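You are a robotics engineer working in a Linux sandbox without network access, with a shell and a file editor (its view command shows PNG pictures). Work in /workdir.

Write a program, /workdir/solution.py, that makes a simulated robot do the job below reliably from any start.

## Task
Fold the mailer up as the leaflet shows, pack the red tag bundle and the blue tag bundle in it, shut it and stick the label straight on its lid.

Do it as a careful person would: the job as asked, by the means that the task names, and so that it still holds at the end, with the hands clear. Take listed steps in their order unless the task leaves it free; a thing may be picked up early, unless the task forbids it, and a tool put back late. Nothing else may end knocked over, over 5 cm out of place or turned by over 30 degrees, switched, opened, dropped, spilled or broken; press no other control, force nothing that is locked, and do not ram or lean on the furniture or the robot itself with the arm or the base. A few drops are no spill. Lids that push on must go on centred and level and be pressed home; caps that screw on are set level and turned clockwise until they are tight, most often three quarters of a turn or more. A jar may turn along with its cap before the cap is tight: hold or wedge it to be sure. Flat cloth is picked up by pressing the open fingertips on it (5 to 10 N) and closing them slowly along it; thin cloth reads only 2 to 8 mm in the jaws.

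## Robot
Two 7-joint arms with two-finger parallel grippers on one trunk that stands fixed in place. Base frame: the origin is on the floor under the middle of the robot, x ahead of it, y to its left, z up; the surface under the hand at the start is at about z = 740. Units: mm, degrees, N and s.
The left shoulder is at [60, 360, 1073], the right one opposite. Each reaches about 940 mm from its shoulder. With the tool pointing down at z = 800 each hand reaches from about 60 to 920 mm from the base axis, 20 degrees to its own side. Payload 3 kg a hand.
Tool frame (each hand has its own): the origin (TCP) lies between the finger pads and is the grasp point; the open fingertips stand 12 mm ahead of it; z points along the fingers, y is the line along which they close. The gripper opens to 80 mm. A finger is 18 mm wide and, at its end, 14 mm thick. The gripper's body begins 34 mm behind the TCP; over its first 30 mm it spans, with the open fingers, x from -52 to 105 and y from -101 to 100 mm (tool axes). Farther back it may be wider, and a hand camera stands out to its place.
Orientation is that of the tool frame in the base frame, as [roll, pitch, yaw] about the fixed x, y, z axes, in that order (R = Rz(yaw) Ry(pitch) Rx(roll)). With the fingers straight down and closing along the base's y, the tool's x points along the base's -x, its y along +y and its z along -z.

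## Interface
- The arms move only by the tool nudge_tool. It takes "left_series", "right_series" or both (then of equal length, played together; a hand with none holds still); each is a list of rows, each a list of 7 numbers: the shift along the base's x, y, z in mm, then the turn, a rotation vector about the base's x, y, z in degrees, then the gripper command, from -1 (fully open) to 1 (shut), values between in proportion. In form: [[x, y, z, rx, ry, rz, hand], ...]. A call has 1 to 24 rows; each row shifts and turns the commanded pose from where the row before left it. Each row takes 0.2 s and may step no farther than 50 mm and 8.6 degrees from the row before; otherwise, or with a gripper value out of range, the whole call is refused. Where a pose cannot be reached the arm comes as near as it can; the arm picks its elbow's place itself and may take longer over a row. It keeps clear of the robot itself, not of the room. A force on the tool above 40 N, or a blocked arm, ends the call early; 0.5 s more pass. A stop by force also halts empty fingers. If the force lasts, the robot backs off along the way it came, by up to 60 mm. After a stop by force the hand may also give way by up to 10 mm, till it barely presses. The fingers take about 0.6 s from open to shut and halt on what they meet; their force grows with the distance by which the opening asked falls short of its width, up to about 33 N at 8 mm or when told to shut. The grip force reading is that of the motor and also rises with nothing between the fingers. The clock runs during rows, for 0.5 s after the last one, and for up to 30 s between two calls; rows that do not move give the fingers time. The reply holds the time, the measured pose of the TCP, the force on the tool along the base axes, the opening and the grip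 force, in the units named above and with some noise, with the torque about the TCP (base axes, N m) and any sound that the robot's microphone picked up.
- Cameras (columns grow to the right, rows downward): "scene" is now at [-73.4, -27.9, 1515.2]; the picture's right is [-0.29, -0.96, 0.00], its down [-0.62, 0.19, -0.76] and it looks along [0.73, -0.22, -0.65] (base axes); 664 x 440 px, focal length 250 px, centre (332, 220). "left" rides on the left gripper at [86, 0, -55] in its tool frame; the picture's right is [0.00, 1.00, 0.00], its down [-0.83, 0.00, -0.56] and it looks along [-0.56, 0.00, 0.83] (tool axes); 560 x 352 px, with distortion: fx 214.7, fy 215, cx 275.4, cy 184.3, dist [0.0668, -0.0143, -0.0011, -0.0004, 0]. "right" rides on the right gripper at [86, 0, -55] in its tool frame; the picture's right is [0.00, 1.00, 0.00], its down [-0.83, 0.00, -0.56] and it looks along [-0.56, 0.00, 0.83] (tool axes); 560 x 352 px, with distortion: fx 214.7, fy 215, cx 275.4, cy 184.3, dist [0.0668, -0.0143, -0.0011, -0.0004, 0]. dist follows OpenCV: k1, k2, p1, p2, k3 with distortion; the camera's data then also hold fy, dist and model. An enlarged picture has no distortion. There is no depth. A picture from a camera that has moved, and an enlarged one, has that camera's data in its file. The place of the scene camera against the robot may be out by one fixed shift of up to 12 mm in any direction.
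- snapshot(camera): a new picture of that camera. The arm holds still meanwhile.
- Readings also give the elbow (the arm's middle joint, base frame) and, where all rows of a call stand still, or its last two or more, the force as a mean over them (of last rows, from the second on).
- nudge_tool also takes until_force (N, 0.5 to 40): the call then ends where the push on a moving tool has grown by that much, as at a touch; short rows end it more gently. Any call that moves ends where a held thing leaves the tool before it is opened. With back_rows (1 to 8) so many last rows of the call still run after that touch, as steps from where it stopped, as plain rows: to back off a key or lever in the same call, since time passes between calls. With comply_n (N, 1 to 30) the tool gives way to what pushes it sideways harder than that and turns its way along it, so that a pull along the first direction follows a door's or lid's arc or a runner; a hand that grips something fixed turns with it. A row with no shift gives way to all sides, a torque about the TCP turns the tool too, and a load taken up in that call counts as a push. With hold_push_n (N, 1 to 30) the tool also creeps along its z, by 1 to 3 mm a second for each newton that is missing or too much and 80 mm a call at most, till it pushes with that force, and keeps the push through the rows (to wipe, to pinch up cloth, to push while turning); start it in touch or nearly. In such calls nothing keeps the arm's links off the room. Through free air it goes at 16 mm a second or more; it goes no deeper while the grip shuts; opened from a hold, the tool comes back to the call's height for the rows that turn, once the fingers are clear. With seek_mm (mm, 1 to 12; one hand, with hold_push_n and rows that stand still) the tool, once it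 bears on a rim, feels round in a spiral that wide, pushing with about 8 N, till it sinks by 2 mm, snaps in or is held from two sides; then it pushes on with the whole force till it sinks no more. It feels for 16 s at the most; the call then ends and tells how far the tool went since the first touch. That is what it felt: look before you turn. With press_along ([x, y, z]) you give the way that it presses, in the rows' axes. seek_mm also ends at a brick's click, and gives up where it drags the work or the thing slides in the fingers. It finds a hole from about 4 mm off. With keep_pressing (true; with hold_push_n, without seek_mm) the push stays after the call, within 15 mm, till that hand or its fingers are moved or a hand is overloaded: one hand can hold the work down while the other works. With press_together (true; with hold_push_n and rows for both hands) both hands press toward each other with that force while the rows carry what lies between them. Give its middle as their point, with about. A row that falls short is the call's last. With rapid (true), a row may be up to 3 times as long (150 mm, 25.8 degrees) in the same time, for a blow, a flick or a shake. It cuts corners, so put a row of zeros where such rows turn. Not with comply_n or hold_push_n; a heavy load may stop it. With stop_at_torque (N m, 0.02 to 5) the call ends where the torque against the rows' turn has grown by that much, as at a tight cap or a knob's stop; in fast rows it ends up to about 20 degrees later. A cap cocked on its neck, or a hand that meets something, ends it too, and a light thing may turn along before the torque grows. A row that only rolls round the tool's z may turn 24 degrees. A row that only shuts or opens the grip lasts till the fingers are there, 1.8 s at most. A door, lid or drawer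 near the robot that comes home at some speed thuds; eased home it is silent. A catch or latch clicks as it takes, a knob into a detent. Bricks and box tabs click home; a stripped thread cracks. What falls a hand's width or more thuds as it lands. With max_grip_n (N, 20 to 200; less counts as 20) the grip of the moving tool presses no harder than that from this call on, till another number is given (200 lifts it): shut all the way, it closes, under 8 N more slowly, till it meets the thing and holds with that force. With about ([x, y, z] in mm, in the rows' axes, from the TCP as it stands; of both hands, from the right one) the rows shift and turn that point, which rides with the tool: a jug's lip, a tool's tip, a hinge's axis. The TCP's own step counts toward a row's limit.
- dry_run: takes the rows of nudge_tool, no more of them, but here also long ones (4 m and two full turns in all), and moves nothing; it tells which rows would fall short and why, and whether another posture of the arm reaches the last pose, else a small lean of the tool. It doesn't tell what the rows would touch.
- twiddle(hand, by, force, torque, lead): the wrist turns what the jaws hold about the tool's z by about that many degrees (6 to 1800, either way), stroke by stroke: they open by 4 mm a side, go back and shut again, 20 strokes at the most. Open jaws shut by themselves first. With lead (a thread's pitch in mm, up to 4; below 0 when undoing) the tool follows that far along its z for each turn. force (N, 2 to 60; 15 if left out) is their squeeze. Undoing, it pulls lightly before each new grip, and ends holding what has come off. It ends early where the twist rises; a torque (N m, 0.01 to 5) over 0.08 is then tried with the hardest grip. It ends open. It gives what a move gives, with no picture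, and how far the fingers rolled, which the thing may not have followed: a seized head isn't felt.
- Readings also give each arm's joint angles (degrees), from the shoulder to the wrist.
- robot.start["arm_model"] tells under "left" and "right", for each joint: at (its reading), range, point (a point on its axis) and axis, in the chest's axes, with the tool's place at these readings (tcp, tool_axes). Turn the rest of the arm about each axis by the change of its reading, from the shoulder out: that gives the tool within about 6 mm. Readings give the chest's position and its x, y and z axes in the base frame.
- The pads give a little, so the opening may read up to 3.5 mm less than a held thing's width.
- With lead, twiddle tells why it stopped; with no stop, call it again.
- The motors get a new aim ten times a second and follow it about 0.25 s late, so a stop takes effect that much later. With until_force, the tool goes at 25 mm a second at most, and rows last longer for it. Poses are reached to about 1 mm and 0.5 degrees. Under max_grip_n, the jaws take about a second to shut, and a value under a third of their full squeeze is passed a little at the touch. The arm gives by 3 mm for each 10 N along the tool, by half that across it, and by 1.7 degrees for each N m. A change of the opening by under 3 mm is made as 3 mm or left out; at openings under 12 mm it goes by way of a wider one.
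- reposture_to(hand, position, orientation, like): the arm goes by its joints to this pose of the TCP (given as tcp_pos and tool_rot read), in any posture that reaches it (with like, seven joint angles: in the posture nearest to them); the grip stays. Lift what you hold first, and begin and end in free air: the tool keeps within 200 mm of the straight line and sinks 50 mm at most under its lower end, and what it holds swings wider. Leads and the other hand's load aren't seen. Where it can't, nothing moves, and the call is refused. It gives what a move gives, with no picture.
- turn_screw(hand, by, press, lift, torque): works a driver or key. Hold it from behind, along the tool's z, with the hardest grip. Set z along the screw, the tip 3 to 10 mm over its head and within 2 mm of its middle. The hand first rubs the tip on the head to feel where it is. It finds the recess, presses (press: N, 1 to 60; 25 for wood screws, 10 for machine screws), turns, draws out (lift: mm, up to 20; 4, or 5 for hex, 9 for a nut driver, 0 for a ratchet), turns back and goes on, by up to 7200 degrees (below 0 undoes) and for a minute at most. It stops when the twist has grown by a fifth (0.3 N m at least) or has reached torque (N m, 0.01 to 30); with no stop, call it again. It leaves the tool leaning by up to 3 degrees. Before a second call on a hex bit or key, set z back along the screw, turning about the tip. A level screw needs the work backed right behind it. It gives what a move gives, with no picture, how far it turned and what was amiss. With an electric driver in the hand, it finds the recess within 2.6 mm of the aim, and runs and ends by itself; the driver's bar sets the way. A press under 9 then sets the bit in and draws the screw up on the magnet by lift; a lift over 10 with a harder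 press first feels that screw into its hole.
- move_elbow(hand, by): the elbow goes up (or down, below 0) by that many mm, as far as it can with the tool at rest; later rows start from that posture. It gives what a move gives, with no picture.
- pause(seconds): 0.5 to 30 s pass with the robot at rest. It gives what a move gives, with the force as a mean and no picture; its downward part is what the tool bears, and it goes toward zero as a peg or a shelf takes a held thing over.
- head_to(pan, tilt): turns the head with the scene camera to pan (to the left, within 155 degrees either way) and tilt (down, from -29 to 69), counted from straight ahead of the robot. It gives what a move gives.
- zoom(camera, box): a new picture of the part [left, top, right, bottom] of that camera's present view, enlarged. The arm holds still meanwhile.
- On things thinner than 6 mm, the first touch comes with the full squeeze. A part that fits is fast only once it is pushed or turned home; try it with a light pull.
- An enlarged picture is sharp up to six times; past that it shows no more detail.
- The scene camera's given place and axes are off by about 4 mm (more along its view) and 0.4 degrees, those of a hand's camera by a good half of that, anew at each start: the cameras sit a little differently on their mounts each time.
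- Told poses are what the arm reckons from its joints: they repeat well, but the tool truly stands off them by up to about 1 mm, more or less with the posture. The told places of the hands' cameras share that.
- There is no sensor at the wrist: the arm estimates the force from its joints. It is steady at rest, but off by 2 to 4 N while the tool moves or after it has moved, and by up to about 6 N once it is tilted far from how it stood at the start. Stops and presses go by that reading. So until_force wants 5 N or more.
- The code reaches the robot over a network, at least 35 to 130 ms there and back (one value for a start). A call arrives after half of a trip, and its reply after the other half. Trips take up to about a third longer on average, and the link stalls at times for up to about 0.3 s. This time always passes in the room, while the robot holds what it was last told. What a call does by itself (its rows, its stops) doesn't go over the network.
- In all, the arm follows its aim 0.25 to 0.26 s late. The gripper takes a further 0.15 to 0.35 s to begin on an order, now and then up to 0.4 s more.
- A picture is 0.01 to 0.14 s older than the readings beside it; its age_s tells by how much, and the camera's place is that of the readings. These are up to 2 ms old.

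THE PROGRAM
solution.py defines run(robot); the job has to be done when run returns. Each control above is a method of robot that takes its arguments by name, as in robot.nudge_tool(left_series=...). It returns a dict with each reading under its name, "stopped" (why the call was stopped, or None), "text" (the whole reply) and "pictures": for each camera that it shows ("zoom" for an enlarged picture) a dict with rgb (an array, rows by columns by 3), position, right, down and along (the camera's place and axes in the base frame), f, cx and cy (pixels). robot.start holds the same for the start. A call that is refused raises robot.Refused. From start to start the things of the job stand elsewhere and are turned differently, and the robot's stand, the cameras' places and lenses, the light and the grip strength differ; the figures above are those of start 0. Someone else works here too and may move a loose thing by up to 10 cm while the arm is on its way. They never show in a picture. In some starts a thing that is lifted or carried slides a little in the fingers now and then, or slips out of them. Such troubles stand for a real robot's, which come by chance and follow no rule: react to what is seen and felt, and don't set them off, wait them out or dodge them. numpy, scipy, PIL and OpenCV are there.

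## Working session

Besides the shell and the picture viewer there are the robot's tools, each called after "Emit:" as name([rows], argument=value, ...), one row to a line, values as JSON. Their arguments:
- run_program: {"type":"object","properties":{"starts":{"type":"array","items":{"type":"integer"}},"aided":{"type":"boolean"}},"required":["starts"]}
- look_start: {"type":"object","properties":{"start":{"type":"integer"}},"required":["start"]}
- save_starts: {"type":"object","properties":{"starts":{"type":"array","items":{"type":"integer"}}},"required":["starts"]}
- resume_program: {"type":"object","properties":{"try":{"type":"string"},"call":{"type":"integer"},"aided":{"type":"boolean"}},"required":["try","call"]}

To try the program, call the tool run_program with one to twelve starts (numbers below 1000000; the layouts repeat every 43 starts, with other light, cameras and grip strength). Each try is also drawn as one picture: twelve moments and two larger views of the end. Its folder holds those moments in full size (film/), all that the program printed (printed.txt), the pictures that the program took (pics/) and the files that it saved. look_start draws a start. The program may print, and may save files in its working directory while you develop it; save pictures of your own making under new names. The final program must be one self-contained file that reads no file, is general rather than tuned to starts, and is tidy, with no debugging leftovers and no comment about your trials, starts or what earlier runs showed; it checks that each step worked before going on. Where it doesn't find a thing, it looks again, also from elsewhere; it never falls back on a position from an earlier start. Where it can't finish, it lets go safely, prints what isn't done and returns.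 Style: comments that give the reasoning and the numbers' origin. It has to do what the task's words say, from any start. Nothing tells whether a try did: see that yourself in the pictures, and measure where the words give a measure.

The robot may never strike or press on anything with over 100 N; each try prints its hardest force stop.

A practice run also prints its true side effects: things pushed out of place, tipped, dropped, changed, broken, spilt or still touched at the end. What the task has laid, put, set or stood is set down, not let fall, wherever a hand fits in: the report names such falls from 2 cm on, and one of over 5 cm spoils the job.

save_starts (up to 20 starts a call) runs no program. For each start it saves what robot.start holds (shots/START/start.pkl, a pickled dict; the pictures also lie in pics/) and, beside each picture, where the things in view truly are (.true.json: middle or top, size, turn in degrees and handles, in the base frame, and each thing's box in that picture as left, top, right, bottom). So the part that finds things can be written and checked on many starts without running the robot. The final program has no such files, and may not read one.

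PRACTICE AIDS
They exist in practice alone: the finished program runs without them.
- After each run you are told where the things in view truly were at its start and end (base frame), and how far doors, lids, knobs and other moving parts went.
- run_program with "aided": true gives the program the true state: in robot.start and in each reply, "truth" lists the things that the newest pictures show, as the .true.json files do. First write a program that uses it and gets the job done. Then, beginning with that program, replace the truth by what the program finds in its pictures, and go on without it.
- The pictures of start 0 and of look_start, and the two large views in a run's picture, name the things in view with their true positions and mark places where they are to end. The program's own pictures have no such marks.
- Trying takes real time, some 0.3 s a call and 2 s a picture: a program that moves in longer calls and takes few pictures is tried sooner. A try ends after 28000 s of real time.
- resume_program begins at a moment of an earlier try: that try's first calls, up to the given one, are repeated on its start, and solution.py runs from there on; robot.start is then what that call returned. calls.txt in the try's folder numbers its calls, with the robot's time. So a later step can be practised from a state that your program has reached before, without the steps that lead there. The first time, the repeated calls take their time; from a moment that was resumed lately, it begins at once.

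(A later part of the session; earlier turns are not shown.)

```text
truly, at the end (base frame, mm): mailer middle [481.0, 106.0, 741.0], turned -101.0 degrees; red tag bundle middle [436.0, 487.0, 748.0], turned 90.0 degrees; mailer inside top [485.0, 105.0, 743.0], turned -101.0 degrees; blue tag bundle middle [436.0, 372.0, 748.0], turned 90.0 degrees; label middle [650.0, -345.0, 815.0], turned -120.0 degrees; mailer left lid wing middle [565.0, 189.0, 847.0], turned to 0.1 degrees (shut 90.0, open 0.0); mailer tuck flap middle [537.0, 95.0, 923.0], turned to -2.8 degrees (shut 90.0, open 0.0); mailer lid middle [547.0, 93.0, 847.0], turned to 29.2 degrees (shut 90.0, open 0.0); mailer right lid wing middle [529.0, -3.0, 847.0], turned to -1.3 degrees (shut 90.0, open 0.0); mailer left back ear middle [564.0, 200.0, 767.0], turned to -0.9 degrees (shut 90.0, open 0.0); mailer back wall middle [544.0, 94.0, 768.0], turned to 68.9 degrees (shut 90.0, open 0.0); mailer right back ear middle [506.0, 11.0, 775.0], turned to 81.2 degrees (shut 90.0, open 0.0); mailer right inner wall middle [453.0, -42.0, 809.0], turned to 1.3 degrees (shut 90.0, open 0.0); mailer left outer wall middle [503.0, 221.0, 742.0], turned to 0.0 degrees (shut 90.0, open 0.0); mailer left wall top middle [509.0, 252.0, 742.0], turned to 1.0 degrees (shut 90.0, open 0.0); mailer leaflet middle [946.0, -126.0, 873.0], turned -95.0 degrees
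truly, parts that move: mailer right front ear turns from 90 (shut) to 0 (open) degrees: -0 at the start, -65.4 to 155.5 on the way, 87.7 at the end; mailer right inner wall turns from 90 (shut) to 0 (open) degrees: 0 at the start, -0.9 to 5.6 on the way, 1.3 at the end; mailer right wall top turns from 90 (shut) to 0 (open) degrees: 0 at the start, -1.2 to 6.3 on the way, 1.3 at the end; mailer right outer wall turns from 90 (shut) to 0 (open) degrees: -0 at the start, -4.8 to 90.6 on the way, 47.5 at the end; mailer front wall turns from 90 (shut) to 0 (open) degrees: 0 at the start, 0 to 159.5 on the way, 84.7 at the end; mailer right back ear turns from 90 (shut) to 0 (open) degrees: 0 at the start, -7 to 140.5 on the way, 81.2 at the end; mailer tuck flap turns from 90 (shut) to 0 (open) degrees: -0 at the start, -16.7 to 8.9 on the way, -2.8 at the end; mailer left lid wing turns from 90 (shut) to 0 (open) degrees: 0 at the start, 0 to 0.1 on the way, 0.1 at the end
DROP ['right', 3]
LIFT right True
TROUBLE 189 the left hand has not got the tuck flap [('go_on', 2000), ('raise_side', 1457), ('renew_hold', 1325), ('pinches', 1111)]
left [-50.7  51.4 201.3] [ 0.8  1.1 -0.5] 0.0 [ 21.  19.  -7. 117.  40.  37. -91.]
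right [213.3   1.3 169.3] [-0.3 -1.  -0.1] 56.4 [ -4.  38.  32.  94. -24.  55. -80.]

start 550: the program ran to its end; ended at 398 s after 200 calls; force stops 0; side effects: none; picture: runs/243_start550/film.png
truly, at the start (base frame, mm): mailer middle [488.0, -70.0, 741.0], turned -65.0 degrees; red tag bundle middle [451.0, 339.0, 748.0], turned 71.0 degrees; mailer inside top [492.0, -68.0, 743.0], turned -65.0 degrees; blue tag bundle middle [739.0, 231.0, 748.0], turned 16.0 degrees; label middle [650.0, -269.0, 815.0], turned -83.0 degrees; mailer right front ear middle [460.0, -202.0, 741.0], turned to -0.0 degrees (shut 90.0, open 0.0); mailer right wall top middle [550.0, -205.0, 741.0], turned to 0.0 degrees (shut 90.0, open 0.0); mailer right outer wall middle [537.0, -176.0, 741.0], turned to -0.0 degrees (shut 90.0, open 0.0); mailer right inner wall middle [563.0, -233.0, 741.0], turned to 0.0 degrees (shut 90.0, open 0.0); mailer front wall middle [414.0, -104.0, 741.0], turned to 0.0 degrees (shut 90.0, open 0.0); mailer right back ear middle [607.0, -134.0, 741.0], turned to 0.0 degrees (shut 90.0, open 0.0); label feeder middle [690.0, -263.0, 777.0], turned -83.0 degrees; mailer left inner wall middle [413.0, 94.0, 741.0], turned to 0.0 degrees (shut 90.0, open 0.0); mailer back wall middle [563.0, -35.0, 741.0], turned to -0.0 degrees (shut 90.0, open 0.0); mailer left back ear middle [517.0, 63.0, 741.0], turned to 0.0 degrees (shut 90.0, open 0.0); mailer left wall top middle [426.0, 66.0, 741.0], turned to 0.0 degrees (shut 90.0, open 0.0)
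truly, at the end (base frame, mm): mailer middle [604.0, 25.0, 741.0], turned -109.0 degrees; red tag bundle middle [703.0, 340.0, 748.0], turned 180.0 degrees; mailer inside top [608.0, 24.0, 743.0], turned -109.0 degrees; blue tag bundle middle [705.0, 421.0, 748.0], turned 0.0 degrees; label middle [650.0, -269.0, 815.0], turned -83.0 degrees; mailer right lid wing middle [605.0, -79.0, 847.0], turned to -1.3 degrees (shut 90.0, open 0.0); mailer tuck flap middle [608.0, 23.0, 917.0], turned to -1.9 degrees (shut 90.0, open 0.0); mailer left inner wall middle [657.0, 180.0, 789.0], turned to -26.2 degrees (shut 90.0, open 0.0); mailer left lid wing middle [675.0, 101.0, 851.0], turned to -26.1 degrees (shut 90.0, open 0.0); mailer lid middle [637.0, 14.0, 846.0], turned to 25.3 degrees (shut 90.0, open 0.0); mailer left wall top middle [648.0, 152.0, 780.0], turned to 0.2 degrees (shut 90.0, open 0.0); mailer right wall top middle [576.0, -56.0, 799.0], turned to 89.3 degrees (shut 90.0, open 0.0); mailer left outer wall middle [640.0, 129.0, 760.0], turned to 40.1 degrees (shut 90.0, open 0.0); mailer right back ear middle [606.0, -66.0, 769.0], turned to 89.5 degrees (shut 90.0, open 0.0); mailer left front ear middle [603.0, 116.0, 769.0], turned to 87.0 degrees (shut 90.0, open 0.0); mailer right outer wall middle [575.0, -59.0, 770.0], turned to 89.5 degrees (shut 90.0, open 0.0)
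truly, parts that move: mailer right front ear turns from 90 (shut) to 0 (open) degrees: -0 at the start, -71.4 to 145.9 on the way, 89.5 at the end; mailer right wall top turns from 90 (shut) to 0 (open) degrees: 0 at the start, -1.7 to 98.2 on the way, 89.3 at the end; mailer right outer wall turns from 90 (shut) to 0 (open) degrees: -0 at the start, -4.7 to 90.4 on the way, 89.5 at the end; mailer right inner wall turns from 90 (shut) to 0 (open) degrees: 0 at the start, -1.4 to 100.7 on the way, 90 at the end; mailer front wall turns from 90 (shut) to 0 (open) degrees: 0 at the start, 0 to 160.8 on the way, 89.9 at the end; mailer right back ear turns from 90 (shut) to 0 (open) degrees: 0 at the start, -6.8 to 140.9 on the way, 89.5 at the end; mailer left inner wall turns from 90 (shut) to 0 (open) degrees: 0 at the start, -27.2 to 1.2 on the way, -26.2 at the end; mailer back wall turns from 90 (shut) to 0 (open) degrees: -0 at the start, -0 to 89.2 on the way, 89.2 at the end
LIFT right True
DROP ['left', 3]
LIFT left True
TROUBLE 197 the right hand has not got the tuck flap [('go_on', 2000), ('raise_side', 1457), ('renew_hold', 1325), ('pinches', 1111)]
left [-254.1  -19.8  170.3] [0.7 1.8 1.5] 55.8 [-20.  28.  35. 112. -22.  47. -81.]
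right [ 50.   52.7 202.3] [-0.1 -0.6  1.1] 0.0 [ 10.  19.  14. 119.  30.  28. -75.]

start 551: the program ran to its end; ended at 308 s after 170 calls; force stops 0; side effects: order box flap is still touched; order box right side is still touched; order box right inner is still touched; picture: runs/243_start551/film.png
truly, at the start (base frame, mm): mailer middle [684.0, -133.0, 741.0], turned 6.0 degrees; red tag bundle middle [765.0, 275.0, 748.0], turned 85.0 degrees; mailer inside top [684.0, -129.0, 743.0], turned 6.0 degrees; blue tag bundle middle [541.0, 167.0, 748.0], turned -75.0 degrees; label middle [618.0, -477.0, 815.0], turned -61.0 degrees; mailer left front ear middle [584.0, -225.0, 741.0], turned to -0.0 degrees (shut 90.0, open 0.0); mailer left inner wall middle [505.0, -151.0, 741.0], turned to 0.0 degrees (shut 90.0, open 0.0); mailer tuck flap middle [660.0, 106.0, 741.0], turned to -0.0 degrees (shut 90.0, open 0.0); mailer left lid wing middle [571.0, 20.0, 741.0], turned to 0.0 degrees (shut 90.0, open 0.0); mailer left wall top middle [536.0, -148.0, 741.0], turned to 0.0 degrees (shut 90.0, open 0.0); label feeder middle [654.0, -457.0, 777.0], turned -61.0 degrees; mailer left outer wall middle [568.0, -145.0, 741.0], turned to -0.0 degrees (shut 90.0, open 0.0); mailer lid middle [668.0, 30.0, 741.0], turned to -0.0 degrees (shut 90.0, open 0.0); mailer front wall middle [692.0, -215.0, 741.0], turned to 0.0 degrees (shut 90.0, open 0.0); mailer left back ear middle [568.0, -63.0, 741.0], turned to 0.0 degrees (shut 90.0, open 0.0); head plate middle [640.0, 447.0, 758.0], turned 0.0 degrees
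truly, at the end (base frame, mm): mailer middle [579.0, 32.0, 742.0], turned -59.0 degrees; red tag bundle middle [485.0, 380.0, 748.0], turned 90.0 degrees; mailer inside top [582.0, 34.0, 743.0], turned -59.0 degrees; blue tag bundle middle [485.0, 486.0, 748.0], turned -90.0 degrees; label middle [618.0, -477.0, 815.0], turned -61.0 degrees; mailer right inner wall middle [613.0, -26.0, 783.0], turned to 110.3 degrees (shut 90.0, open 0.0); mailer right outer wall middle [624.0, -44.0, 771.0], turned to 89.2 degrees (shut 90.0, open 0.0); mailer right front ear middle [593.0, -58.0, 772.0], turned to 89.3 degrees (shut 90.0, open 0.0); mailer right wall top middle [623.0, -43.0, 802.0], turned to 31.3 degrees (shut 90.0, open 0.0); mailer right back ear middle [659.0, -19.0, 777.0], turned to 89.1 degrees (shut 90.0, open 0.0); mailer tuck flap middle [633.0, 65.0, 923.0], turned to -5.3 degrees (shut 90.0, open 0.0); mailer front wall middle [530.0, 3.0, 770.0], turned to 83.8 degrees (shut 90.0, open 0.0); mailer left lid wing middle [589.0, 152.0, 847.0], turned to 0.1 degrees (shut 90.0, open 0.0); mailer back wall middle [635.0, 65.0, 768.0], turned to 66.6 degrees (shut 90.0, open 0.0); mailer right lid wing middle [689.0, -16.0, 848.0], turned to -1.2 degrees (shut 90.0, open 0.0); mailer lid middle [639.0, 68.0, 846.0], turned to 30.2 degrees (shut 90.0, open 0.0)
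truly, parts that move: mailer left front ear turns from 90 (shut) to 0 (open) degrees: -0 at the start, -69 to -0 on the way, -32.4 at the end; mailer left inner wall turns from 90 (shut) to 0 (open) degrees: 0 at the start, 0 to 0 on the way, 0 at the end; mailer tuck flap turns from 90 (shut) to 0 (open) degrees: -0 at the start, -16.2 to 8.9 on the way, -5.3 at the end; mailer left lid wing turns from 90 (shut) to 0 (open) degrees: 0 at the start, 0 to 0.1 on the way, 0.1 at the end; mailer left wall top turns from 90 (shut) to 0 (open) degrees: 0 at the start, 0 to 0.1 on the way, 0.1 at the end; mailer left outer wall turns from 90 (shut) to 0 (open) degrees: -0 at the start, -0 to 0.4 on the way, 0 at the end; mailer lid turns from 90 (shut) to 0 (open) degrees: -0 at the start, -0.2 to 55.4 on the way, 30.2 at the end; mailer front wall turns from 90 (shut) to 0 (open) degrees: 0 at the start, 0 to 160.2 on the way, 83.8 at the end
DROP ['right', 3]
LIFT right True
TROUBLE 167 the right inner wall does not go down [('go_on', 2000), ('roll_side', 1495)]
left [-76.7  63.2 203.1] [ 0.  -5.3  0.4] 1.9 [ 26.  10.  -3. 132.  41.  21. -72.]
right [73.3 -7.2 32.6] [-3.7  8.5  4.4] 39.8 [ 22.  41.   9. 109. -13.  28.   9.]

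start 552: the program ran to its end; ended at 440 s after 212 calls; force stops 1, the hardest at 42 N; side effects: none; picture: runs/243_start552/film.png
truly, at the start (base frame, mm): mailer middle [616.0, -176.0, 741.0], turned -109.0 degrees; red tag bundle middle [647.0, 236.0, 748.0], turned -16.0 degrees; mailer inside top [620.0, -177.0, 743.0], turned -109.0 degrees; blue tag bundle middle [697.0, 64.0, 748.0], turned -164.0 degrees; label middle [563.0, -539.0, 815.0], turned -69.0 degrees; mailer right inner wall middle [558.0, -346.0, 741.0], turned to 0.0 degrees (shut 90.0, open 0.0); label feeder middle [601.0, -524.0, 777.0], turned -69.0 degrees; mailer right wall top middle [568.0, -317.0, 741.0], turned to 0.0 degrees (shut 90.0, open 0.0); mailer right outer wall middle [578.0, -286.0, 741.0], turned to -0.0 degrees (shut 90.0, open 0.0); mailer right front ear middle [504.0, -252.0, 741.0], turned to -0.0 degrees (shut 90.0, open 0.0); mailer right back ear middle [658.0, -304.0, 741.0], turned to 0.0 degrees (shut 90.0, open 0.0); mailer left front ear middle [574.0, -47.0, 741.0], turned to -0.0 degrees (shut 90.0, open 0.0); mailer right lid wing middle [740.0, -321.0, 741.0], turned to 0.0 degrees (shut 90.0, open 0.0); mailer left inner wall middle [674.0, -5.0, 741.0], turned to 0.0 degrees (shut 90.0, open 0.0); mailer left wall top middle [664.0, -35.0, 741.0], turned to 0.0 degrees (shut 90.0, open 0.0); mailer front wall middle [538.0, -149.0, 741.0], turned to 0.0 degrees (shut 90.0, open 0.0)
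truly, at the end (base frame, mm): mailer middle [600.0, -68.0, 741.0], turned -107.0 degrees; red tag bundle middle [484.0, 491.0, 748.0], turned -90.0 degrees; mailer inside top [603.0, -69.0, 743.0], turned -107.0 degrees; blue tag bundle middle [484.0, 382.0, 748.0], turned 90.0 degrees; label middle [563.0, -539.0, 815.0], turned -69.0 degrees; mailer right lid wing middle [600.0, -170.0, 845.0], turned to -1.1 degrees (shut 90.0, open 0.0); mailer tuck flap middle [596.0, -67.0, 914.0], turned to -10.1 degrees (shut 90.0, open 0.0); mailer left inner wall middle [647.0, 92.0, 789.0], turned to 0.4 degrees (shut 90.0, open 0.0); mailer lid middle [628.0, -76.0, 844.0], turned to 29.8 degrees (shut 90.0, open 0.0); mailer left lid wing middle [657.0, 17.0, 846.0], turned to -7.0 degrees (shut 90.0, open 0.0); mailer left wall top middle [640.0, 67.0, 772.0], turned to 0.4 degrees (shut 90.0, open 0.0); mailer right wall top middle [575.0, -150.0, 799.0], turned to 89.7 degrees (shut 90.0, open 0.0); mailer right back ear middle [605.0, -158.0, 769.0], turned to 89.5 degrees (shut 90.0, open 0.0); mailer left outer wall middle [632.0, 41.0, 756.0], turned to 30.6 degrees (shut 90.0, open 0.0); mailer right inner wall middle [576.0, -146.0, 771.0], turned to 89.6 degrees (shut 90.0, open 0.0); mailer right outer wall middle [574.0, -153.0, 770.0], turned to 89.5 degrees (shut 90.0, open 0.0)
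truly, parts that move: mailer right inner wall turns from 90 (shut) to 0 (open) degrees: 0 at the start, -2 to 101.3 on the way, 89.6 at the end; mailer right wall top turns from 90 (shut) to 0 (open) degrees: 0 at the start, -2.4 to 97.6 on the way, 89.7 at the end; mailer right outer wall turns from 90 (shut) to 0 (open) degrees: -0 at the start, -5.5 to 90.4 on the way, 89.5 at the end; mailer right front ear turns from 90 (shut) to 0 (open) degrees: -0 at the start, -57.4 to 149.6 on the way, 89.5 at the end; mailer right back ear turns from 90 (shut) to 0 (open) degrees: 0 at the start, -8 to 136.6 on the way, 89.5 at the end; mailer left front ear turns from 90 (shut) to 0 (open) degrees: -0 at the start, -57.4 to 153.2 on the way, 85.9 at the end; mailer right lid wing turns from 90 (shut) to 0 (open) degrees: 0 at the start, -1.2 to 0.1 on the way, -1.1 at the end; mailer left inner wall turns from 90 (shut) to 0 (open) degrees: 0 at the start, -10.3 to 3.1 on the way, 0.4 at the end
LIFT right True
DROP ['left', 3]
LIFT left True
   !194 row 4 (left hand): F passed its limit at 42 N (the readings are from after the stop); 
LIFT left True
TROUBLE 209 the right hand has not got the tuck flap [('go_on', 2000), ('raise_side', 1457), ('renew_hold', 1325), ('pinches', 1111)]
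left [-244.2  -20.3  170.6] [-0.5 -3.2  0.6] 55.8 [-12.  32.  36. 106. -24.  50. -71.]
right [ 50.   51.7 200.6] [ 0.5 -1.8 -0.2] 0.0 [ 17.  16.  -2. 122.  40.  34. -89.]

start 555: the program ran to its end; ended at 492 s after 239 calls; force stops 0; side effects: order box flap is still touched; picture: runs/243_start555/film.png
truly, at the start (base frame, mm): mailer middle [521.0, -156.0, 741.0], turned -102.0 degrees; red tag bundle middle [504.0, 138.0, 748.0], turned -29.0 degrees; mailer inside top [525.0, -156.0, 743.0], turned -102.0 degrees; blue tag bundle middle [681.0, 197.0, 748.0], turned -118.0 degrees; label middle [515.0, -558.0, 815.0], turned -86.0 degrees; mailer left inner wall middle [559.0, 20.0, 741.0], turned to 0.0 degrees (shut 90.0, open 0.0); mailer left wall top middle [552.0, -10.0, 741.0], turned to 0.0 degrees (shut 90.0, open 0.0); mailer left back ear middle [623.0, -67.0, 741.0], turned to 0.0 degrees (shut 90.0, open 0.0); mailer left outer wall middle [545.0, -41.0, 741.0], turned to -0.0 degrees (shut 90.0, open 0.0); mailer right back ear middle [577.0, -279.0, 741.0], turned to 0.0 degrees (shut 90.0, open 0.0); mailer left lid wing middle [702.0, -94.0, 741.0], turned to 0.0 degrees (shut 90.0, open 0.0); mailer right inner wall middle [483.0, -332.0, 741.0], turned to 0.0 degrees (shut 90.0, open 0.0); mailer right wall top middle [490.0, -301.0, 741.0], turned to 0.0 degrees (shut 90.0, open 0.0); mailer right outer wall middle [496.0, -270.0, 741.0], turned to -0.0 degrees (shut 90.0, open 0.0); mailer right lid wing middle [661.0, -286.0, 741.0], turned to 0.0 degrees (shut 90.0, open 0.0); mailer left front ear middle [464.0, -32.0, 741.0], turned to -0.0 degrees (shut 90.0, open 0.0)
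truly, at the end (base frame, mm): mailer middle [577.0, -63.0, 742.0], turned -112.0 degrees; red tag bundle middle [704.0, 341.0, 748.0], turned 0.0 degrees; mailer inside top [581.0, -64.0, 743.0], turned -112.0 degrees; blue tag bundle middle [705.0, 420.0, 748.0], turned 0.0 degrees; label middle [515.0, -558.0, 815.0], turned -86.0 degrees; mailer tuck flap middle [626.0, -82.0, 928.0], turned to 1.2 degrees (shut 90.0, open 0.0); mailer right lid wing middle [591.0, -174.0, 852.0], turned to -1.2 degrees (shut 90.0, open 0.0); mailer left lid wing middle [665.0, 7.0, 852.0], turned to -1.4 degrees (shut 90.0, open 0.0); mailer lid middle [627.0, -83.0, 851.0], turned to 0.8 degrees (shut 90.0, open 0.0); mailer left wall top middle [610.0, 16.0, 799.0], turned to 90.5 degrees (shut 90.0, open 0.0); mailer left outer wall middle [611.0, 19.0, 770.0], turned to 89.5 degrees (shut 90.0, open 0.0); mailer left inner wall middle [608.0, 13.0, 770.0], turned to 88.8 degrees (shut 90.0, open 0.0); mailer left back ear middle [638.0, 5.0, 769.0], turned to 89.5 degrees (shut 90.0, open 0.0); mailer right wall top middle [545.0, -141.0, 799.0], turned to 87.9 degrees (shut 90.0, open 0.0); mailer left front ear middle [582.0, 28.0, 769.0], turned to 89.5 degrees (shut 90.0, open 0.0); mailer right back ear middle [573.0, -153.0, 769.0], turned to 89.5 degrees (shut 90.0, open 0.0)
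truly, parts that move: mailer left inner wall turns from 90 (shut) to 0 (open) degrees: 0 at the start, -2 to 99.4 on the way, 88.8 at the end; mailer left wall top turns from 90 (shut) to 0 (open) degrees: 0 at the start, -2.4 to 99.4 on the way, 90.5 at the end; mailer left back ear turns from 90 (shut) to 0 (open) degrees: 0 at the start, -1.3 to 142.9 on the way, 89.5 at the end; mailer left outer wall turns from 90 (shut) to 0 (open) degrees: -0 at the start, -6.2 to 90.4 on the way, 89.5 at the end; mailer right back ear turns from 90 (shut) to 0 (open) degrees: 0 at the start, -7 to 142.1 on the way, 89.5 at the end; mailer left lid wing turns from 90 (shut) to 0 (open) degrees: 0 at the start, -1.5 to 0.1 on the way, -1.4 at the end; mailer right inner wall turns from 90 (shut) to 0 (open) degrees: 0 at the start, -2.2 to 110.7 on the way, 91.3 at the end; mailer right wall top turns from 90 (shut) to 0 (open) degrees: 0 at the start, -2.6 to 97.8 on the way, 87.9 at the end
DROP ['right', 3]
LIFT right False
LIFT right True
DROP ['left', 2]
LIFT left False
LIFT left True
DONE LBE=90 LFE=90 LIW=89 LOW=90 LWT=90 RBE=90 RWT=88
```

```bash
cd /workdir; for s in 544 548 550 552; do grep -A2 DROP runs/243_start$s/log.txt | cut -c1-200; done; cat src/[a-y]_*.py > solution.py; python3 -m py_compile solution.py; awk 'length>120' solution.py; grep -n "open(\|truth\|pickle\|print(" solution.py; cp solution.py dev/plain_244.py; rm -rf dev/src_244; cp -r src dev/src_244; sed -n '/def lift_flap/,/def roll_side/p' solution.py
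```

```text
DROP ['right', 3]
  > dropl l [-87.6  54.1 227. ] e[-0.1 -0.5 -0.2] F[-0.2 -1.   1.4] w1.7 r [152.8   0.6  42.4] e[0.6 0.6 0.1] F[-4.1  0.3  1.4] w75.6 
       BW=84 FW=85 L=4 RBE=79 RFE=80 @-14.7,-8.3,-0.7 t4
DROP ['left', 3]
  > dropr l [-152.1    0.6   41.8] e[ 0.1  0.6 -0.5] F[ 0.8  2.4 -2.2] w76.0 r [ 86.7  53.6 226.8] e[-0.2  0.5 -0.5] F[ 1.   2.6 -0.1] w1.9 
       FW=90 LBE=80 LFE=85 L=3 RWT=88 TF=-3 @41.8,3.1,-0.9 t0
DROP ['left', 3]
  > dropr l [-152.1    0.4   42.8] e[0.1 0.4 0.5] F[-0.6 -0.5  1.7] w75.8 r [ 84.5  50.7 227. ] e[-0.1  0.7 -0.7] F[1.  0.1 0.5] w2.0 
       BW=89 FW=90 LBE=81 LFE=87 @9.3,0.9,-1.0 t5
DROP ['left', 3]
  > dropr l [-152.     0.3   42.5] e[0.2 0.3 0.2] F[ 0.8 -0.4  3.4] w75.6 r [ 84.7  51.5 227.2] e[-0.7 -0.5 -0.4] F[-0.2 -0.5 -0.8] w2.1 
       FW=90 LBE=82 LFE=86 RWT=90 @32.5,1.7,-1.2 t2
1892:            print(f"Stopped: {trouble}. Not done: {', '.join(dict.fromkeys(part for part, *_ in plan[done:]))}.")
    def lift_flap(self, hand):
        """Get a finger under that side's flap, while the other hand tips the box, and crease it upward.

        Tells whether the box stayed in the other hand's pinch for that.
        """
        arms, box, s, other = self.arms, self.box, SIDE[hand], OTHER[hand]
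        section = Section(box(WIDTH * s, 0), box.way(-s, 0), box.way(0, -1))
        # Rolled by 35 degrees, the lower finger reaches 24 mm in under an edge that is 30 mm up.
        hook = lambda x: section.pose(WIDTH - x, 30, -35, 76, -38, TIP - 24)
        held, check = arms.aim[other], lambda: self.pinches(other, 'tuck flap')
        tipped = lambda deg: held.raised(.5).turned(box(-211 * s, 0), box.way(0, -s), deg)
        # 6 degrees would do, but a box that turns in the pinch by 4 takes its flap 20 mm away and 30 mm down.
        # A flap that is bent at the wall's top has its edge up already, and nearer to the crease.
        tip, radius = (0, 104) if self.folds.get(hand + ' top', 0) > 15 else (10, 120)

        def lift(fold):
            opening, pitch = np.interp(fold, (25, 50), (76, 24)), np.interp(fold, (30, 70), (0, 10))
            return section.arc(radius, fold, -35, opening, -opening / 2, TIP - 24, pitch)

        arms.swing_to(hand, hook(234).raised(170), (5, 40, 10, 110, -10, 50, -10))
        arms.move(**{hand: hook(234), other: tipped(tip)})
        try:
            arms.go(hand, [hook(190)] * 2, step=10, check=check)
            arms.move(**{hand: [hook(190).shifted(box.way(1.5 * k * s, 0, 2.5 * k)) for k in range(1, 8)] + [lift(24)],
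                         other: [tipped(deg) for deg in steps(tip, 0, 1.5)] + [held]}, check=check)
            check()
        except Trouble:
            if self.has_card(other):
                raise
            self.regain_hold(other, [hook(234), hook(234).raised(170)])
            return False
        arms.go(hand, [lift(fold) for fold in steps(24, 82, 4)], check=check)
        arms.wait(3)
        arms.go(hand, [lift(fold) for fold in steps(82, 42, 8)] + [lift(38).opened(50), lift(38).opened(50).backed(40)])
        return True

    def regain_hold(self, hand, way_out):
        """Pinch the tuck flap again; only then does the other hand leave by `way_out`, or the box would topple."""
        arms, other = self.arms, OTHER[hand]
        at = lambda *rest, **options: tuck_pinch(self.box, hand, *rest, pitch=25, **options)
        if 'right inner' not in self.folds:     # with no side wall to hold it, the back wall springs out
            self.folds['back'] = 79
        arms.go(hand, [at(90, 76, back=65)] * 4)
        self.measure(hand, back=6, **{other + ' outer': 10})
        fold = self.folds['back'] + self.folds['lid'] * 2 / 3       # the lid's crease is a third of the way up
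        arms.go(hand, [at(fold, 76, back=65), at(fold, 76, 1)] + [at(fold, 0, 1)] * 5, step=20)
        self.pinches(hand, 'tuck flap')
        arms.go(other, way_out, step=20)
        arms.go(hand, [at(fold, 0, -1), holder(self.box, hand, height=-1)], step=8)
        self.folds.update(back=90, lid=0)
        self.inspect_side(other, **{other + ' outer': 10})
        self.renew_hold(hand)
        self.measure(other)

    def raise_side(self, hand):
        arms, outer, other = self.arms, hand + ' outer', OTHER[hand]
        for _ in range(4):
            if not self.lift_flap(hand):
                continue
            self.pinches(other, 'tuck flap')
            self.folds[outer] = 42
            arms.go(hand, [self.over_flap(hand, 170).shifted(self.box.way(30 * SIDE[hand], 0))] * 2)
            view = self.measure(hand, **{outer: 15}).views[0]
            if np.linalg.norm(arms.pose(other).place - holder(self.box, other).place) > 6:     # it slid in the pinch
                self.renew_hold(other)
                self.measure(hand)
            if not self.has_left(view, outer, 0):
                continue
            if self.folds[outer] > 25:
                return
            # A back ear that sticks out by 20 degrees holds the wall down, and the flap bends at its top instead.
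            self.folds.update({outer: 5, hand + ' top': 25})
            self.measure(hand, **{outer: 8, hand + ' top': 15})
            self.back_ear(hand, 55)
        raise Trouble(f'the {hand} side flap does not come up')

    def roll_side(self, hand):
```

Emit:
run_program(starts=[548,556,557,558,559,560,561,562,563,564,565,566])

```text
start 548: the program ran to its end; ended at 810 s after 402 calls; force stops 0; side effects: none; picture: runs/244_start548/film.png
truly, at the start (base frame, mm): mailer middle [653.0, -91.0, 741.0], turned 39.0 degrees; red tag bundle middle [558.0, 207.0, 748.0], turned -74.0 degrees; mailer inside top [650.0, -88.0, 743.0], turned 39.0 degrees; blue tag bundle middle [763.0, 221.0, 748.0], turned -38.0 degrees; label middle [772.0, -404.0, 815.0], turned -94.0 degrees; mailer right lid wing middle [627.0, 99.0, 741.0], turned to 0.0 degrees (shut 90.0, open 0.0); mailer tuck flap middle [502.0, 97.0, 741.0], turned to -0.0 degrees (shut 90.0, open 0.0); head plate middle [640.0, 397.0, 758.0], turned 0.0 degrees; mailer left front ear middle [618.0, -222.0, 741.0], turned to -0.0 degrees (shut 90.0, open 0.0); mailer left inner wall middle [512.0, -203.0, 741.0], turned to 0.0 degrees (shut 90.0, open 0.0); mailer lid middle [551.0, 37.0, 741.0], turned to -0.0 degrees (shut 90.0, open 0.0); mailer left wall top middle [536.0, -184.0, 741.0], turned to 0.0 degrees (shut 90.0, open 0.0); plate rest middle [640.0, 436.0, 746.0], turned -90.0 degrees; mailer left outer wall middle [561.0, -164.0, 741.0], turned to -0.0 degrees (shut 90.0, open 0.0); mailer right back ear middle [687.0, 40.0, 741.0], turned to 0.0 degrees (shut 90.0, open 0.0); stripper plate middle [640.0, 475.0, 756.0], turned 0.0 degrees
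truly, at the end (base frame, mm): mailer middle [600.0, -66.0, 741.0], turned -109.0 degrees; red tag bundle middle [596.0, -95.0, 751.0], turned -19.0 degrees; mailer inside top [604.0, -67.0, 743.0], turned -109.0 degrees; blue tag bundle middle [615.0, -37.0, 751.0], turned -19.0 degrees; label middle [593.0, -82.0, 798.0], turned -108.0 degrees; hole punch middle [585.0, 570.0, 770.0], turned -90.0 degrees; hole punch middle [630.0, 570.0, 770.0], turned -90.0 degrees; stripper plate middle [640.0, 475.0, 756.0], turned 0.0 degrees; head plate middle [640.0, 397.0, 758.0], turned 0.0 degrees; plate rest middle [640.0, 436.0, 746.0], turned -90.0 degrees; hole punch middle [675.0, 570.0, 770.0], turned -90.0 degrees; mailer right wall top middle [573.0, -147.0, 799.0], turned to 88.3 degrees (shut 90.0, open 0.0); punch block middle [675.0, 570.0, 762.0], turned -90.0 degrees; mailer right outer wall middle [572.0, -150.0, 770.0], turned to 89.5 degrees (shut 90.0, open 0.0); stop pin middle [720.0, 570.0, 788.0], turned -90.0 degrees; mailer right lid wing middle [576.0, -140.0, 775.0], turned to 88.9 degrees (shut 90.0, open 0.0)
truly, parts that move: mailer right lid wing turns from 90 (shut) to 0 (open) degrees: 0 at the start, -1.3 to 156.4 on the way, 88.9 at the end; mailer tuck flap turns from 90 (shut) to 0 (open) degrees: -0 at the start, -15.6 to 117.9 on the way, 88 at the end; mailer left front ear turns from 90 (shut) to 0 (open) degrees: -0 at the start, -68.6 to 149.8 on the way, 89.5 at the end; mailer left inner wall turns from 90 (shut) to 0 (open) degrees: 0 at the start, -1.6 to 99 on the way, 88.9 at the end; mailer lid turns from 90 (shut) to 0 (open) degrees: -0 at the start, -46.2 to 91.5 on the way, 91.5 at the end; mailer left wall top turns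 from 90 (shut) to 0 (open) degrees: 0 at the start, -2 to 99.4 on the way, 90.4 at the end; mailer left outer wall turns from 90 (shut) to 0 (open) degrees: -0 at the start, -5.2 to 90.4 on the way, 89.5 at the end; mailer right back ear turns from 90 (shut) to 0 (open) degrees: 0 at the start, -7.7 to 142 on the way, 89.5 at the end

start 556: the program ran to its end; ended at 761 s after 357 calls; force stops 0; side effects: none; picture: runs/244_start556/film.png
truly, at the start (base frame, mm): mailer middle [467.0, -119.0, 741.0], turned -80.0 degrees; red tag bundle middle [501.0, 184.0, 748.0], turned -70.0 degrees; mailer inside top [471.0, -118.0, 743.0], turned -80.0 degrees; blue tag bundle middle [618.0, 142.0, 748.0], turned 135.0 degrees; label middle [606.0, -386.0, 815.0], turned -109.0 degrees; mailer right inner wall middle [499.0, -296.0, 741.0], turned to 0.0 degrees (shut 90.0, open 0.0); mailer right wall top middle [493.0, -265.0, 741.0], turned to 0.0 degrees (shut 90.0, open 0.0); mailer right outer wall middle [488.0, -234.0, 741.0], turned to -0.0 degrees (shut 90.0, open 0.0); mailer left lid wing middle [611.0, 7.0, 741.0], turned to 0.0 degrees (shut 90.0, open 0.0); mailer right front ear middle [406.0, -240.0, 741.0], turned to -0.0 degrees (shut 90.0, open 0.0); mailer right back ear middle [566.0, -211.0, 741.0], turned to 0.0 degrees (shut 90.0, open 0.0); label feeder middle [645.0, -400.0, 777.0], turned -109.0 degrees; mailer left back ear middle [527.0, 3.0, 741.0], turned to 0.0 degrees (shut 90.0, open 0.0); mailer right lid wing middle [646.0, -186.0, 741.0], turned to 0.0 degrees (shut 90.0, open 0.0); mailer left inner wall middle [435.0, 59.0, 741.0], turned to 0.0 degrees (shut 90.0, open 0.0); mailer front wall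 middle [386.0, -133.0, 741.0], turned to 0.0 degrees (shut 90.0, open 0.0)
truly, at the end (base frame, mm): mailer middle [477.0, -50.0, 741.0], turned -106.0 degrees; red tag bundle middle [471.0, -82.0, 751.0], turned -16.0 degrees; mailer inside top [480.0, -51.0, 743.0], turned -106.0 degrees; blue tag bundle middle [486.0, -30.0, 751.0], turned 164.0 degrees; label middle [472.0, -71.0, 798.0], turned -106.0 degrees; hole punch middle [480.0, 570.0, 770.0], turned -90.0 degrees; hole punch middle [525.0, 570.0, 770.0], turned -90.0 degrees; stripper plate middle [490.0, 475.0, 756.0], turned 0.0 degrees; stop pin middle [570.0, 570.0, 788.0], turned -90.0 degrees; head plate middle [490.0, 397.0, 758.0], turned 0.0 degrees; plate rest middle [490.0, 436.0, 746.0], turned -90.0 degrees; punch block middle [525.0, 570.0, 762.0], turned -90.0 degrees; stop pin middle [615.0, 570.0, 788.0], turned -90.0 degrees; label feeder middle [645.0, -400.0, 777.0], turned -109.0 degrees; mailer right wall top middle [453.0, -131.0, 799.0], turned to 87.6 degrees (shut 90.0, open 0.0); mailer right back ear middle [481.0, -140.0, 768.0], turned to 89.5 degrees (shut 90.0, open 0.0)
truly, parts that move: mailer right inner wall turns from 90 (shut) to 0 (open) degrees: 0 at the start, -1.8 to 104.1 on the way, 91.7 at the end; mailer right wall top turns from 90 (shut) to 0 (open) degrees: 0 at the start, -2.2 to 97.7 on the way, 87.6 at the end; mailer right outer wall turns from 90 (shut) to 0 (open) degrees: -0 at the start, -5.3 to 90.4 on the way, 89.5 at the end; mailer left lid wing turns from 90 (shut) to 0 (open) degrees: 0 at the start, -1.3 to 162.1 on the way, 90.1 at the end; mailer right front ear turns from 90 (shut) to 0 (open) degrees: -0 at the start, -59.9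 to 142.7 on the way, 89.5 at the end; mailer right back ear turns from 90 (shut) to 0 (open) degrees: 0 at the start, -7.7 to 138.5 on the way, 89.5 at the end; mailer left back ear turns from 90 (shut) to 0 (open) degrees: 0 at the start, -1.1 to 141.4 on the way, 89.5 at the end; mailer right lid wing turns from 90 (shut) to 0 (open) degrees: 0 at the start, -1.3 to 156.7 on the way, 88.9 at the end

start 557: the program ran to its end; ended at 780 s after 386 calls; force stops 2, the hardest at 40 N; side effects: none; picture: runs/244_start557/film.png
truly, at the start (base frame, mm): mailer middle [588.0, -147.0, 741.0], turned 139.0 degrees; red tag bundle middle [427.0, 151.0, 748.0], turned -23.0 degrees; mailer inside top [586.0, -150.0, 743.0], turned 139.0 degrees; blue tag bundle middle [625.0, 184.0, 748.0], turned -13.0 degrees; label middle [595.0, -363.0, 815.0], turned -110.0 degrees; mailer right front ear middle [560.0, -15.0, 741.0], turned to -0.0 degrees (shut 90.0, open 0.0); label feeder middle [633.0, -377.0, 777.0], turned -110.0 degrees; mailer back wall middle [534.0, -210.0, 741.0], turned to -0.0 degrees (shut 90.0, open 0.0); mailer left back ear middle [617.0, -280.0, 741.0], turned to 0.0 degrees (shut 90.0, open 0.0); mailer lid middle [481.0, -271.0, 741.0], turned to -0.0 degrees (shut 90.0, open 0.0); mailer left lid wing middle [554.0, -335.0, 741.0], turned to 0.0 degrees (shut 90.0, open 0.0); mailer right inner wall middle [452.0, -29.0, 741.0], turned to 0.0 degrees (shut 90.0, open 0.0); mailer right wall top middle [476.0, -50.0, 741.0], turned to 0.0 degrees (shut 90.0, open 0.0); mailer right outer wall middle [500.0, -71.0, 741.0], turned to -0.0 degrees (shut 90.0, open 0.0); mailer left outer wall middle [676.0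, -224.0, 741.0], turned to -0.0 degrees (shut 90.0, open 0.0); mailer tuck flap middle [430.0, -329.0, 741.0], turned to -0.0 degrees (shut 90.0, open 0.0)
truly, at the end (base frame, mm): mailer middle [599.0, -61.0, 741.0], turned -110.0 degrees; red tag bundle middle [593.0, -92.0, 751.0], turned -21.0 degrees; mailer inside top [603.0, -63.0, 743.0], turned -110.0 degrees; blue tag bundle middle [613.0, -34.0, 751.0], turned -18.0 degrees; label middle [593.0, -81.0, 798.0], turned -110.0 degrees; head plate middle [540.0, 497.0, 758.0], turned 0.0 degrees; plate rest middle [540.0, 536.0, 746.0], turned -90.0 degrees; stripper plate middle [540.0, 575.0, 756.0], turned 0.0 degrees; label feeder middle [633.0, -377.0, 777.0], turned -110.0 degrees; mailer right wall top middle [570.0, -141.0, 799.0], turned to 89.0 degrees (shut 90.0, open 0.0); punch block middle [575.0, 670.0, 762.0], turned -90.0 degrees; mailer right outer wall middle [569.0, -145.0, 770.0], turned to 89.5 degrees (shut 90.0, open 0.0); mailer right front ear middle [541.0, -131.0, 769.0], turned to 89.5 degrees (shut 90.0, open 0.0); mailer right lid wing middle [574.0, -134.0, 775.0], turned to 88.9 degrees (shut 90.0, open 0.0); mailer right inner wall middle [571.0, -138.0, 771.0], turned to 90.2 degrees (shut 90.0, open 0.0); mailer right back ear middle [598.0, -151.0, 768.0], turned to 89.5 degrees (shut 90.0, open 0.0)
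truly, parts that move: mailer right front ear turns from 90 (shut) to 0 (open) degrees: -0 at the start, -73 to 140.9 on the way, 89.5 at the end; mailer back wall turns from 90 (shut) to 0 (open) degrees: -0 at the start, -0 to 91.3 on the way, 91 at the end; mailer left back ear turns from 90 (shut) to 0 (open) degrees: 0 at the start, -1.2 to 142.9 on the way, 89.5 at the end; mailer lid turns from 90 (shut) to 0 (open) degrees: -0 at the start, -45.7 to 91.5 on the way, 91.5 at the end; mailer left lid wing turns from 90 (shut) to 0 (open) degrees: 0 at the start, -1.4 to 159.1 on the way, 89.1 at the end; mailer right inner wall turns from 90 (shut) to 0 (open) degrees: 0 at the start, -1.3 to 102.2 on the way, 90.2 at the end; mailer right wall top turns from 90 (shut) to 0 (open) degrees: 0 at the start, -1.6 to 93.2 on the way, 89 at the end; mailer right outer wall turns from 90 (shut) to 0 (open) degrees: -0 at the start, -4.3 to 90.4 on the way, 89.5 at the end

start 558: the program ran to its end; ended at 779 s after 379 calls; force stops 1, the hardest at 40 N; side effects: none; picture: runs/244_start558/film.png
truly, at the start (base frame, mm): mailer middle [466.0, -177.0, 741.0], turned -30.0 degrees; red tag bundle middle [552.0, 198.0, 748.0], turned -15.0 degrees; mailer inside top [468.0, -173.0, 743.0], turned -30.0 degrees; blue tag bundle middle [406.0, 190.0, 748.0], turned -63.0 degrees; label middle [420.0, -399.0, 815.0], turned -106.0 degrees; label feeder middle [459.0, -410.0, 777.0], turned -106.0 degrees; mailer right front ear middle [519.0, -301.0, 741.0], turned to -0.0 degrees (shut 90.0, open 0.0); mailer front wall middle [425.0, -247.0, 741.0], turned to 0.0 degrees (shut 90.0, open 0.0); mailer right outer wall middle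 [567.0, -236.0, 741.0], turned to -0.0 degrees (shut 90.0, open 0.0); mailer right wall top middle [595.0, -252.0, 741.0], turned to 0.0 degrees (shut 90.0, open 0.0); mailer tuck flap middle [588.0, 31.0, 741.0], turned to -0.0 degrees (shut 90.0, open 0.0); mailer left front ear middle [331.0, -192.0, 741.0], turned to -0.0 degrees (shut 90.0, open 0.0); mailer left lid wing middle [465.0, 14.0, 741.0], turned to 0.0 degrees (shut 90.0, open 0.0); mailer right inner wall middle [622.0, -268.0, 741.0], turned to 0.0 degrees (shut 90.0, open 0.0); mailer lid middle [549.0, -36.0, 741.0], turned to -0.0 degrees (shut 90.0, open 0.0); mailer left outer wall middle [365.0, -117.0, 741.0], turned to -0.0 degrees (shut 90.0, open 0.0)
truly, at the end (base frame, mm): mailer middle [558.0, -32.0, 741.0], turned -103.0 degrees; red tag bundle middle [556.0, -64.0, 751.0], turned -12.0 degrees; mailer inside top [562.0, -33.0, 743.0], turned -103.0 degrees; blue tag bundle middle [569.0, -9.0, 751.0], turned -13.0 degrees; label middle [554.0, -52.0, 798.0], turned -103.0 degrees; label feeder middle [459.0, -410.0, 777.0], turned -106.0 degrees; head plate middle [540.0, 497.0, 758.0], turned 0.0 degrees; plate rest middle [540.0, 536.0, 746.0], turned -90.0 degrees; stripper plate middle [540.0, 575.0, 756.0], turned 0.0 degrees; hole punch middle [485.0, 670.0, 770.0], turned -90.0 degrees; stop pin middle [620.0, 670.0, 788.0], turned -90.0 degrees; punch block middle [575.0, 670.0, 762.0], turned -90.0 degrees; mailer right wall top middle [540.0, -115.0, 799.0], turned to 88.8 degrees (shut 90.0, open 0.0); stop pin middle [665.0, 670.0, 788.0], turned -90.0 degrees; mailer right outer wall middle [539.0, -119.0, 770.0], turned to 89.5 degrees (shut 90.0, open 0.0); mailer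 right front ear middle [510.0, -109.0, 769.0], turned to 89.5 degrees (shut 90.0, open 0.0)
truly, parts that move: mailer right front ear turns from 90 (shut) to 0 (open) degrees: -0 at the start, -73.4 to 141.2 on the way, 89.5 at the end; mailer front wall turns from 90 (shut) to 0 (open) degrees: 0 at the start, 0 to 161.4 on the way, 89.3 at the end; mailer right outer wall turns from 90 (shut) to 0 (open) degrees: -0 at the start, -5.5 to 90.4 on the way, 89.5 at the end; mailer right wall top turns from 90 (shut) to 0 (open) degrees: 0 at the start, -2.5 to 93.8 on the way, 88.8 at the end; mailer tuck flap turns from 90 (shut) to 0 (open) degrees: -0 at the start, -17 to 117.7 on the way, 88 at the end; mailer left front ear turns from 90 (shut) to 0 (open) degrees: -0 at the start, -73.4 to 156.4 on the way, 89.5 at the end; mailer left lid wing turns from 90 (shut) to 0 (open) degrees: 0 at the start, -1.3 to 159.9 on the way, 89 at the end; mailer right inner wall turns from 90 (shut) to 0 (open) degrees: 0 at the start, -2.1 to 111.7 on the way, 90.5 at the end

start 559: the program ran to its end; ended at 766 s after 356 calls; force stops 0; side effects: none; picture: runs/244_start559/film.png
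truly, at the start (base frame, mm): mailer middle [629.0, 4.0, 741.0], turned -129.0 degrees; red tag bundle middle [679.0, 325.0, 748.0], turned 60.0 degrees; mailer inside top [632.0, 1.0, 743.0], turned -129.0 degrees; blue tag bundle middle [569.0, 293.0, 748.0], turned 33.0 degrees; label middle [594.0, -340.0, 815.0], turned -71.0 degrees; label feeder middle [632.0, -327.0, 777.0], turned -71.0 degrees; mailer right lid wing middle [696.0, -176.0, 741.0], turned to 0.0 degrees (shut 90.0, open 0.0); mailer right back ear middle [624.0, -132.0, 741.0], turned to 0.0 degrees (shut 90.0, open 0.0); mailer lid middle [757.0, -99.0, 741.0], turned to -0.0 degrees (shut 90.0, open 0.0); mailer right wall top middle [536.0, -112.0, 741.0], turned to 0.0 degrees (shut 90.0, open 0.0); mailer tuck flap middle [817.0, -147.0, 741.0], turned to -0.0 degrees (shut 90.0, open 0.0); mailer back wall middle [694.0, -48.0, 741.0], turned to -0.0 degrees (shut 90.0, open 0.0); mailer right outer wall middle [556.0, -88.0, 741.0], turned to -0.0 degrees (shut 90.0, open 0.0); mailer right inner wall middle [516.0, -137.0, 741.0], turned to 0.0 degrees (shut 90.0, open 0.0); mailer left front ear middle [634.0, 139.0, 741.0], turned to -0.0 degrees (shut 90.0, open 0.0); mailer front wall middle [565.0, 55.0, 741.0], turned to 0.0 degrees (shut 90.0, open 0.0)
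truly, at the end (base frame, mm): mailer middle [605.0, -58.0, 741.0], turned -109.0 degrees; red tag bundle middle [600.0, -88.0, 751.0], turned 160.0 degrees; mailer inside top [609.0, -59.0, 743.0], turned -109.0 degrees; blue tag bundle middle [620.0, -31.0, 751.0], turned -19.0 degrees; label middle [599.0, -81.0, 798.0], turned -110.0 degrees; head plate middle [590.0, 497.0, 758.0], turned 0.0 degrees; label feeder middle [632.0, -327.0, 777.0], turned -71.0 degrees; plate rest middle [590.0, 536.0, 746.0], turned -90.0 degrees; stripper plate middle [590.0, 575.0, 756.0], turned 0.0 degrees; mailer right wall top middle [577.0, -138.0, 799.0], turned to 88.7 degrees (shut 90.0, open 0.0); mailer right outer wall middle [576.0, -141.0, 770.0], turned to 89.5 degrees (shut 90.0, open 0.0); mailer right front ear middle [548.0, -128.0, 769.0], turned to 89.5 degrees (shut 90.0, open 0.0); mailer right lid wing middle [580.0, -131.0, 775.0], turned to 88.9 degrees (shut 90.0, open 0.0); mailer right inner wall middle [578.0, -135.0, 771.0], turned to 90.6 degrees (shut 90.0, open 0.0); punch block middle [625.0, 670.0, 762.0], turned -90.0 degrees; mailer right back ear middle [605.0, -148.0, 768.0], turned to 89.5 degrees (shut 90.0, open 0.0)
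truly, parts that move: mailer right lid wing turns from 90 (shut) to 0 (open) degrees: 0 at the start, -1.3 to 156.7 on the way, 88.9 at the end; mailer right back ear turns from 90 (shut) to 0 (open) degrees: 0 at the start, -7.1 to 140 on the way, 89.5 at the end; mailer lid turns from 90 (shut) to 0 (open) degrees: -0 at the start, -45.9 to 91.5 on the way, 91.5 at the end; mailer right wall top turns from 90 (shut) to 0 (open) degrees: 0 at the start, -1.3 to 96.7 on the way, 88.7 at the end; mailer tuck flap turns from 90 (shut) to 0 (open) degrees: -0 at the start, -15.8 to 120.7 on the way, 88 at the end; mailer back wall turns from 90 (shut) to 0 (open) degrees: -0 at the start, -0 to 91.3 on the way, 91 at the end; mailer right outer wall turns from 90 (shut) to 0 (open) degrees: -0 at the start, -3.8 to 90.4 on the way, 89.5 at the end; mailer right inner wall turns from 90 (shut) to 0 (open) degrees: 0 at the start, -0.9 to 109.5 on the way, 90.6 at the end

start 560: the program ran to its end; ended at 739 s after 357 calls; force stops 3, the hardest at 40 N; side effects: none; picture: runs/244_start560/film.png
truly, at the start (base frame, mm): mailer middle [617.0, -200.0, 741.0], turned -105.0 degrees; red tag bundle middle [562.0, 92.0, 748.0], turned 98.0 degrees; mailer inside top [621.0, -201.0, 743.0], turned -105.0 degrees; blue tag bundle middle [708.0, 180.0, 748.0], turned -44.0 degrees; label middle [648.0, -492.0, 815.0], turned -115.0 degrees; mailer right wall top middle [579.0, -344.0, 741.0], turned to 0.0 degrees (shut 90.0, open 0.0); mailer right inner wall middle [571.0, -374.0, 741.0], turned to 0.0 degrees (shut 90.0, open 0.0); mailer right outer wall middle [587.0, -313.0, 741.0], turned to -0.0 degrees (shut 90.0, open 0.0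); mailer right front ear middle [511.0, -284.0, 741.0], turned to -0.0 degrees (shut 90.0, open 0.0); mailer right back ear middle [667.0, -326.0, 741.0], turned to 0.0 degrees (shut 90.0, open 0.0); label feeder middle [685.0, -510.0, 777.0], turned -115.0 degrees; mailer front wall middle [538.0, -179.0, 741.0], turned to 0.0 degrees (shut 90.0, open 0.0); mailer right lid wing middle [750.0, -337.0, 741.0], turned to 0.0 degrees (shut 90.0, open 0.0); mailer back wall middle [697.0, -221.0, 741.0], turned to -0.0 degrees (shut 90.0, open 0.0); mailer lid middle [775.0, -242.0, 741.0], turned to -0.0 degrees (shut 90.0, open 0.0); mailer left front ear middle [567.0, -74.0, 741.0], turned to -0.0 degrees (shut 90.0, open 0.0)
truly, at the end (base frame, mm): mailer middle [611.0, -65.0, 741.0], turned -107.0 degrees; red tag bundle middle [607.0, -96.0, 751.0], turned 163.0 degrees; mailer inside top [615.0, -66.0, 743.0], turned -107.0 degrees; blue tag bundle middle [625.0, -35.0, 751.0], turned -16.0 degrees; label middle [604.0, -82.0, 798.0], turned -107.0 degrees; hole punch middle [585.0, 520.0, 770.0], turned -90.0 degrees; hole punch middle [630.0, 520.0, 770.0], turned -90.0 degrees; stripper plate middle [640.0, 425.0, 756.0], turned 0.0 degrees; hole punch middle [675.0, 520.0, 770.0], turned -90.0 degrees; punch block middle [675.0, 520.0, 762.0], turned -90.0 degrees; mailer right wall top middle [586.0, -147.0, 799.0], turned to 89.8 degrees (shut 90.0, open 0.0); plate rest middle [640.0, 386.0, 746.0], turned -90.0 degrees; head plate middle [640.0, 347.0, 758.0], turned 0.0 degrees; stop pin middle [720.0, 520.0, 788.0], turned -90.0 degrees; mailer right outer wall middle [585.0, -150.0, 770.0], turned to 89.5 degrees (shut 90.0, open 0.0); mailer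 right front ear middle [557.0, -138.0, 769.0], turned to 89.5 degrees (shut 90.0, open 0.0)
truly, parts that move: mailer right wall top turns from 90 (shut) to 0 (open) degrees: 0 at the start, -2.1 to 98 on the way, 89.8 at the end; mailer right inner wall turns from 90 (shut) to 0 (open) degrees: 0 at the start, -1.7 to 111.5 on the way, 89.5 at the end; mailer right outer wall turns from 90 (shut) to 0 (open) degrees: -0 at the start, -5.1 to 90.4 on the way, 89.5 at the end; mailer right front ear turns from 90 (shut) to 0 (open) degrees: -0 at the start, -61.9 to 151.9 on the way, 89.5 at the end; mailer right back ear turns from 90 (shut) to 0 (open) degrees: 0 at the start, -7 to 140.3 on the way, 89.5 at the end; mailer front wall turns from 90 (shut) to 0 (open) degrees: 0 at the start, 0 to 158.3 on the way, 89.3 at the end; mailer right lid wing turns from 90 (shut) to 0 (open) degrees: 0 at the start, -1.3 to 154.9 on the way, 88.9 at the end; mailer back wall turns from 90 (shut) to 0 (open) degrees: -0 at the start, -0 to 91.3 on the way, 91 at the end

start 561: the program ran to its end; ended at 758 s after 352 calls; force stops 0; side effects: none; picture: runs/244_start561/film.png
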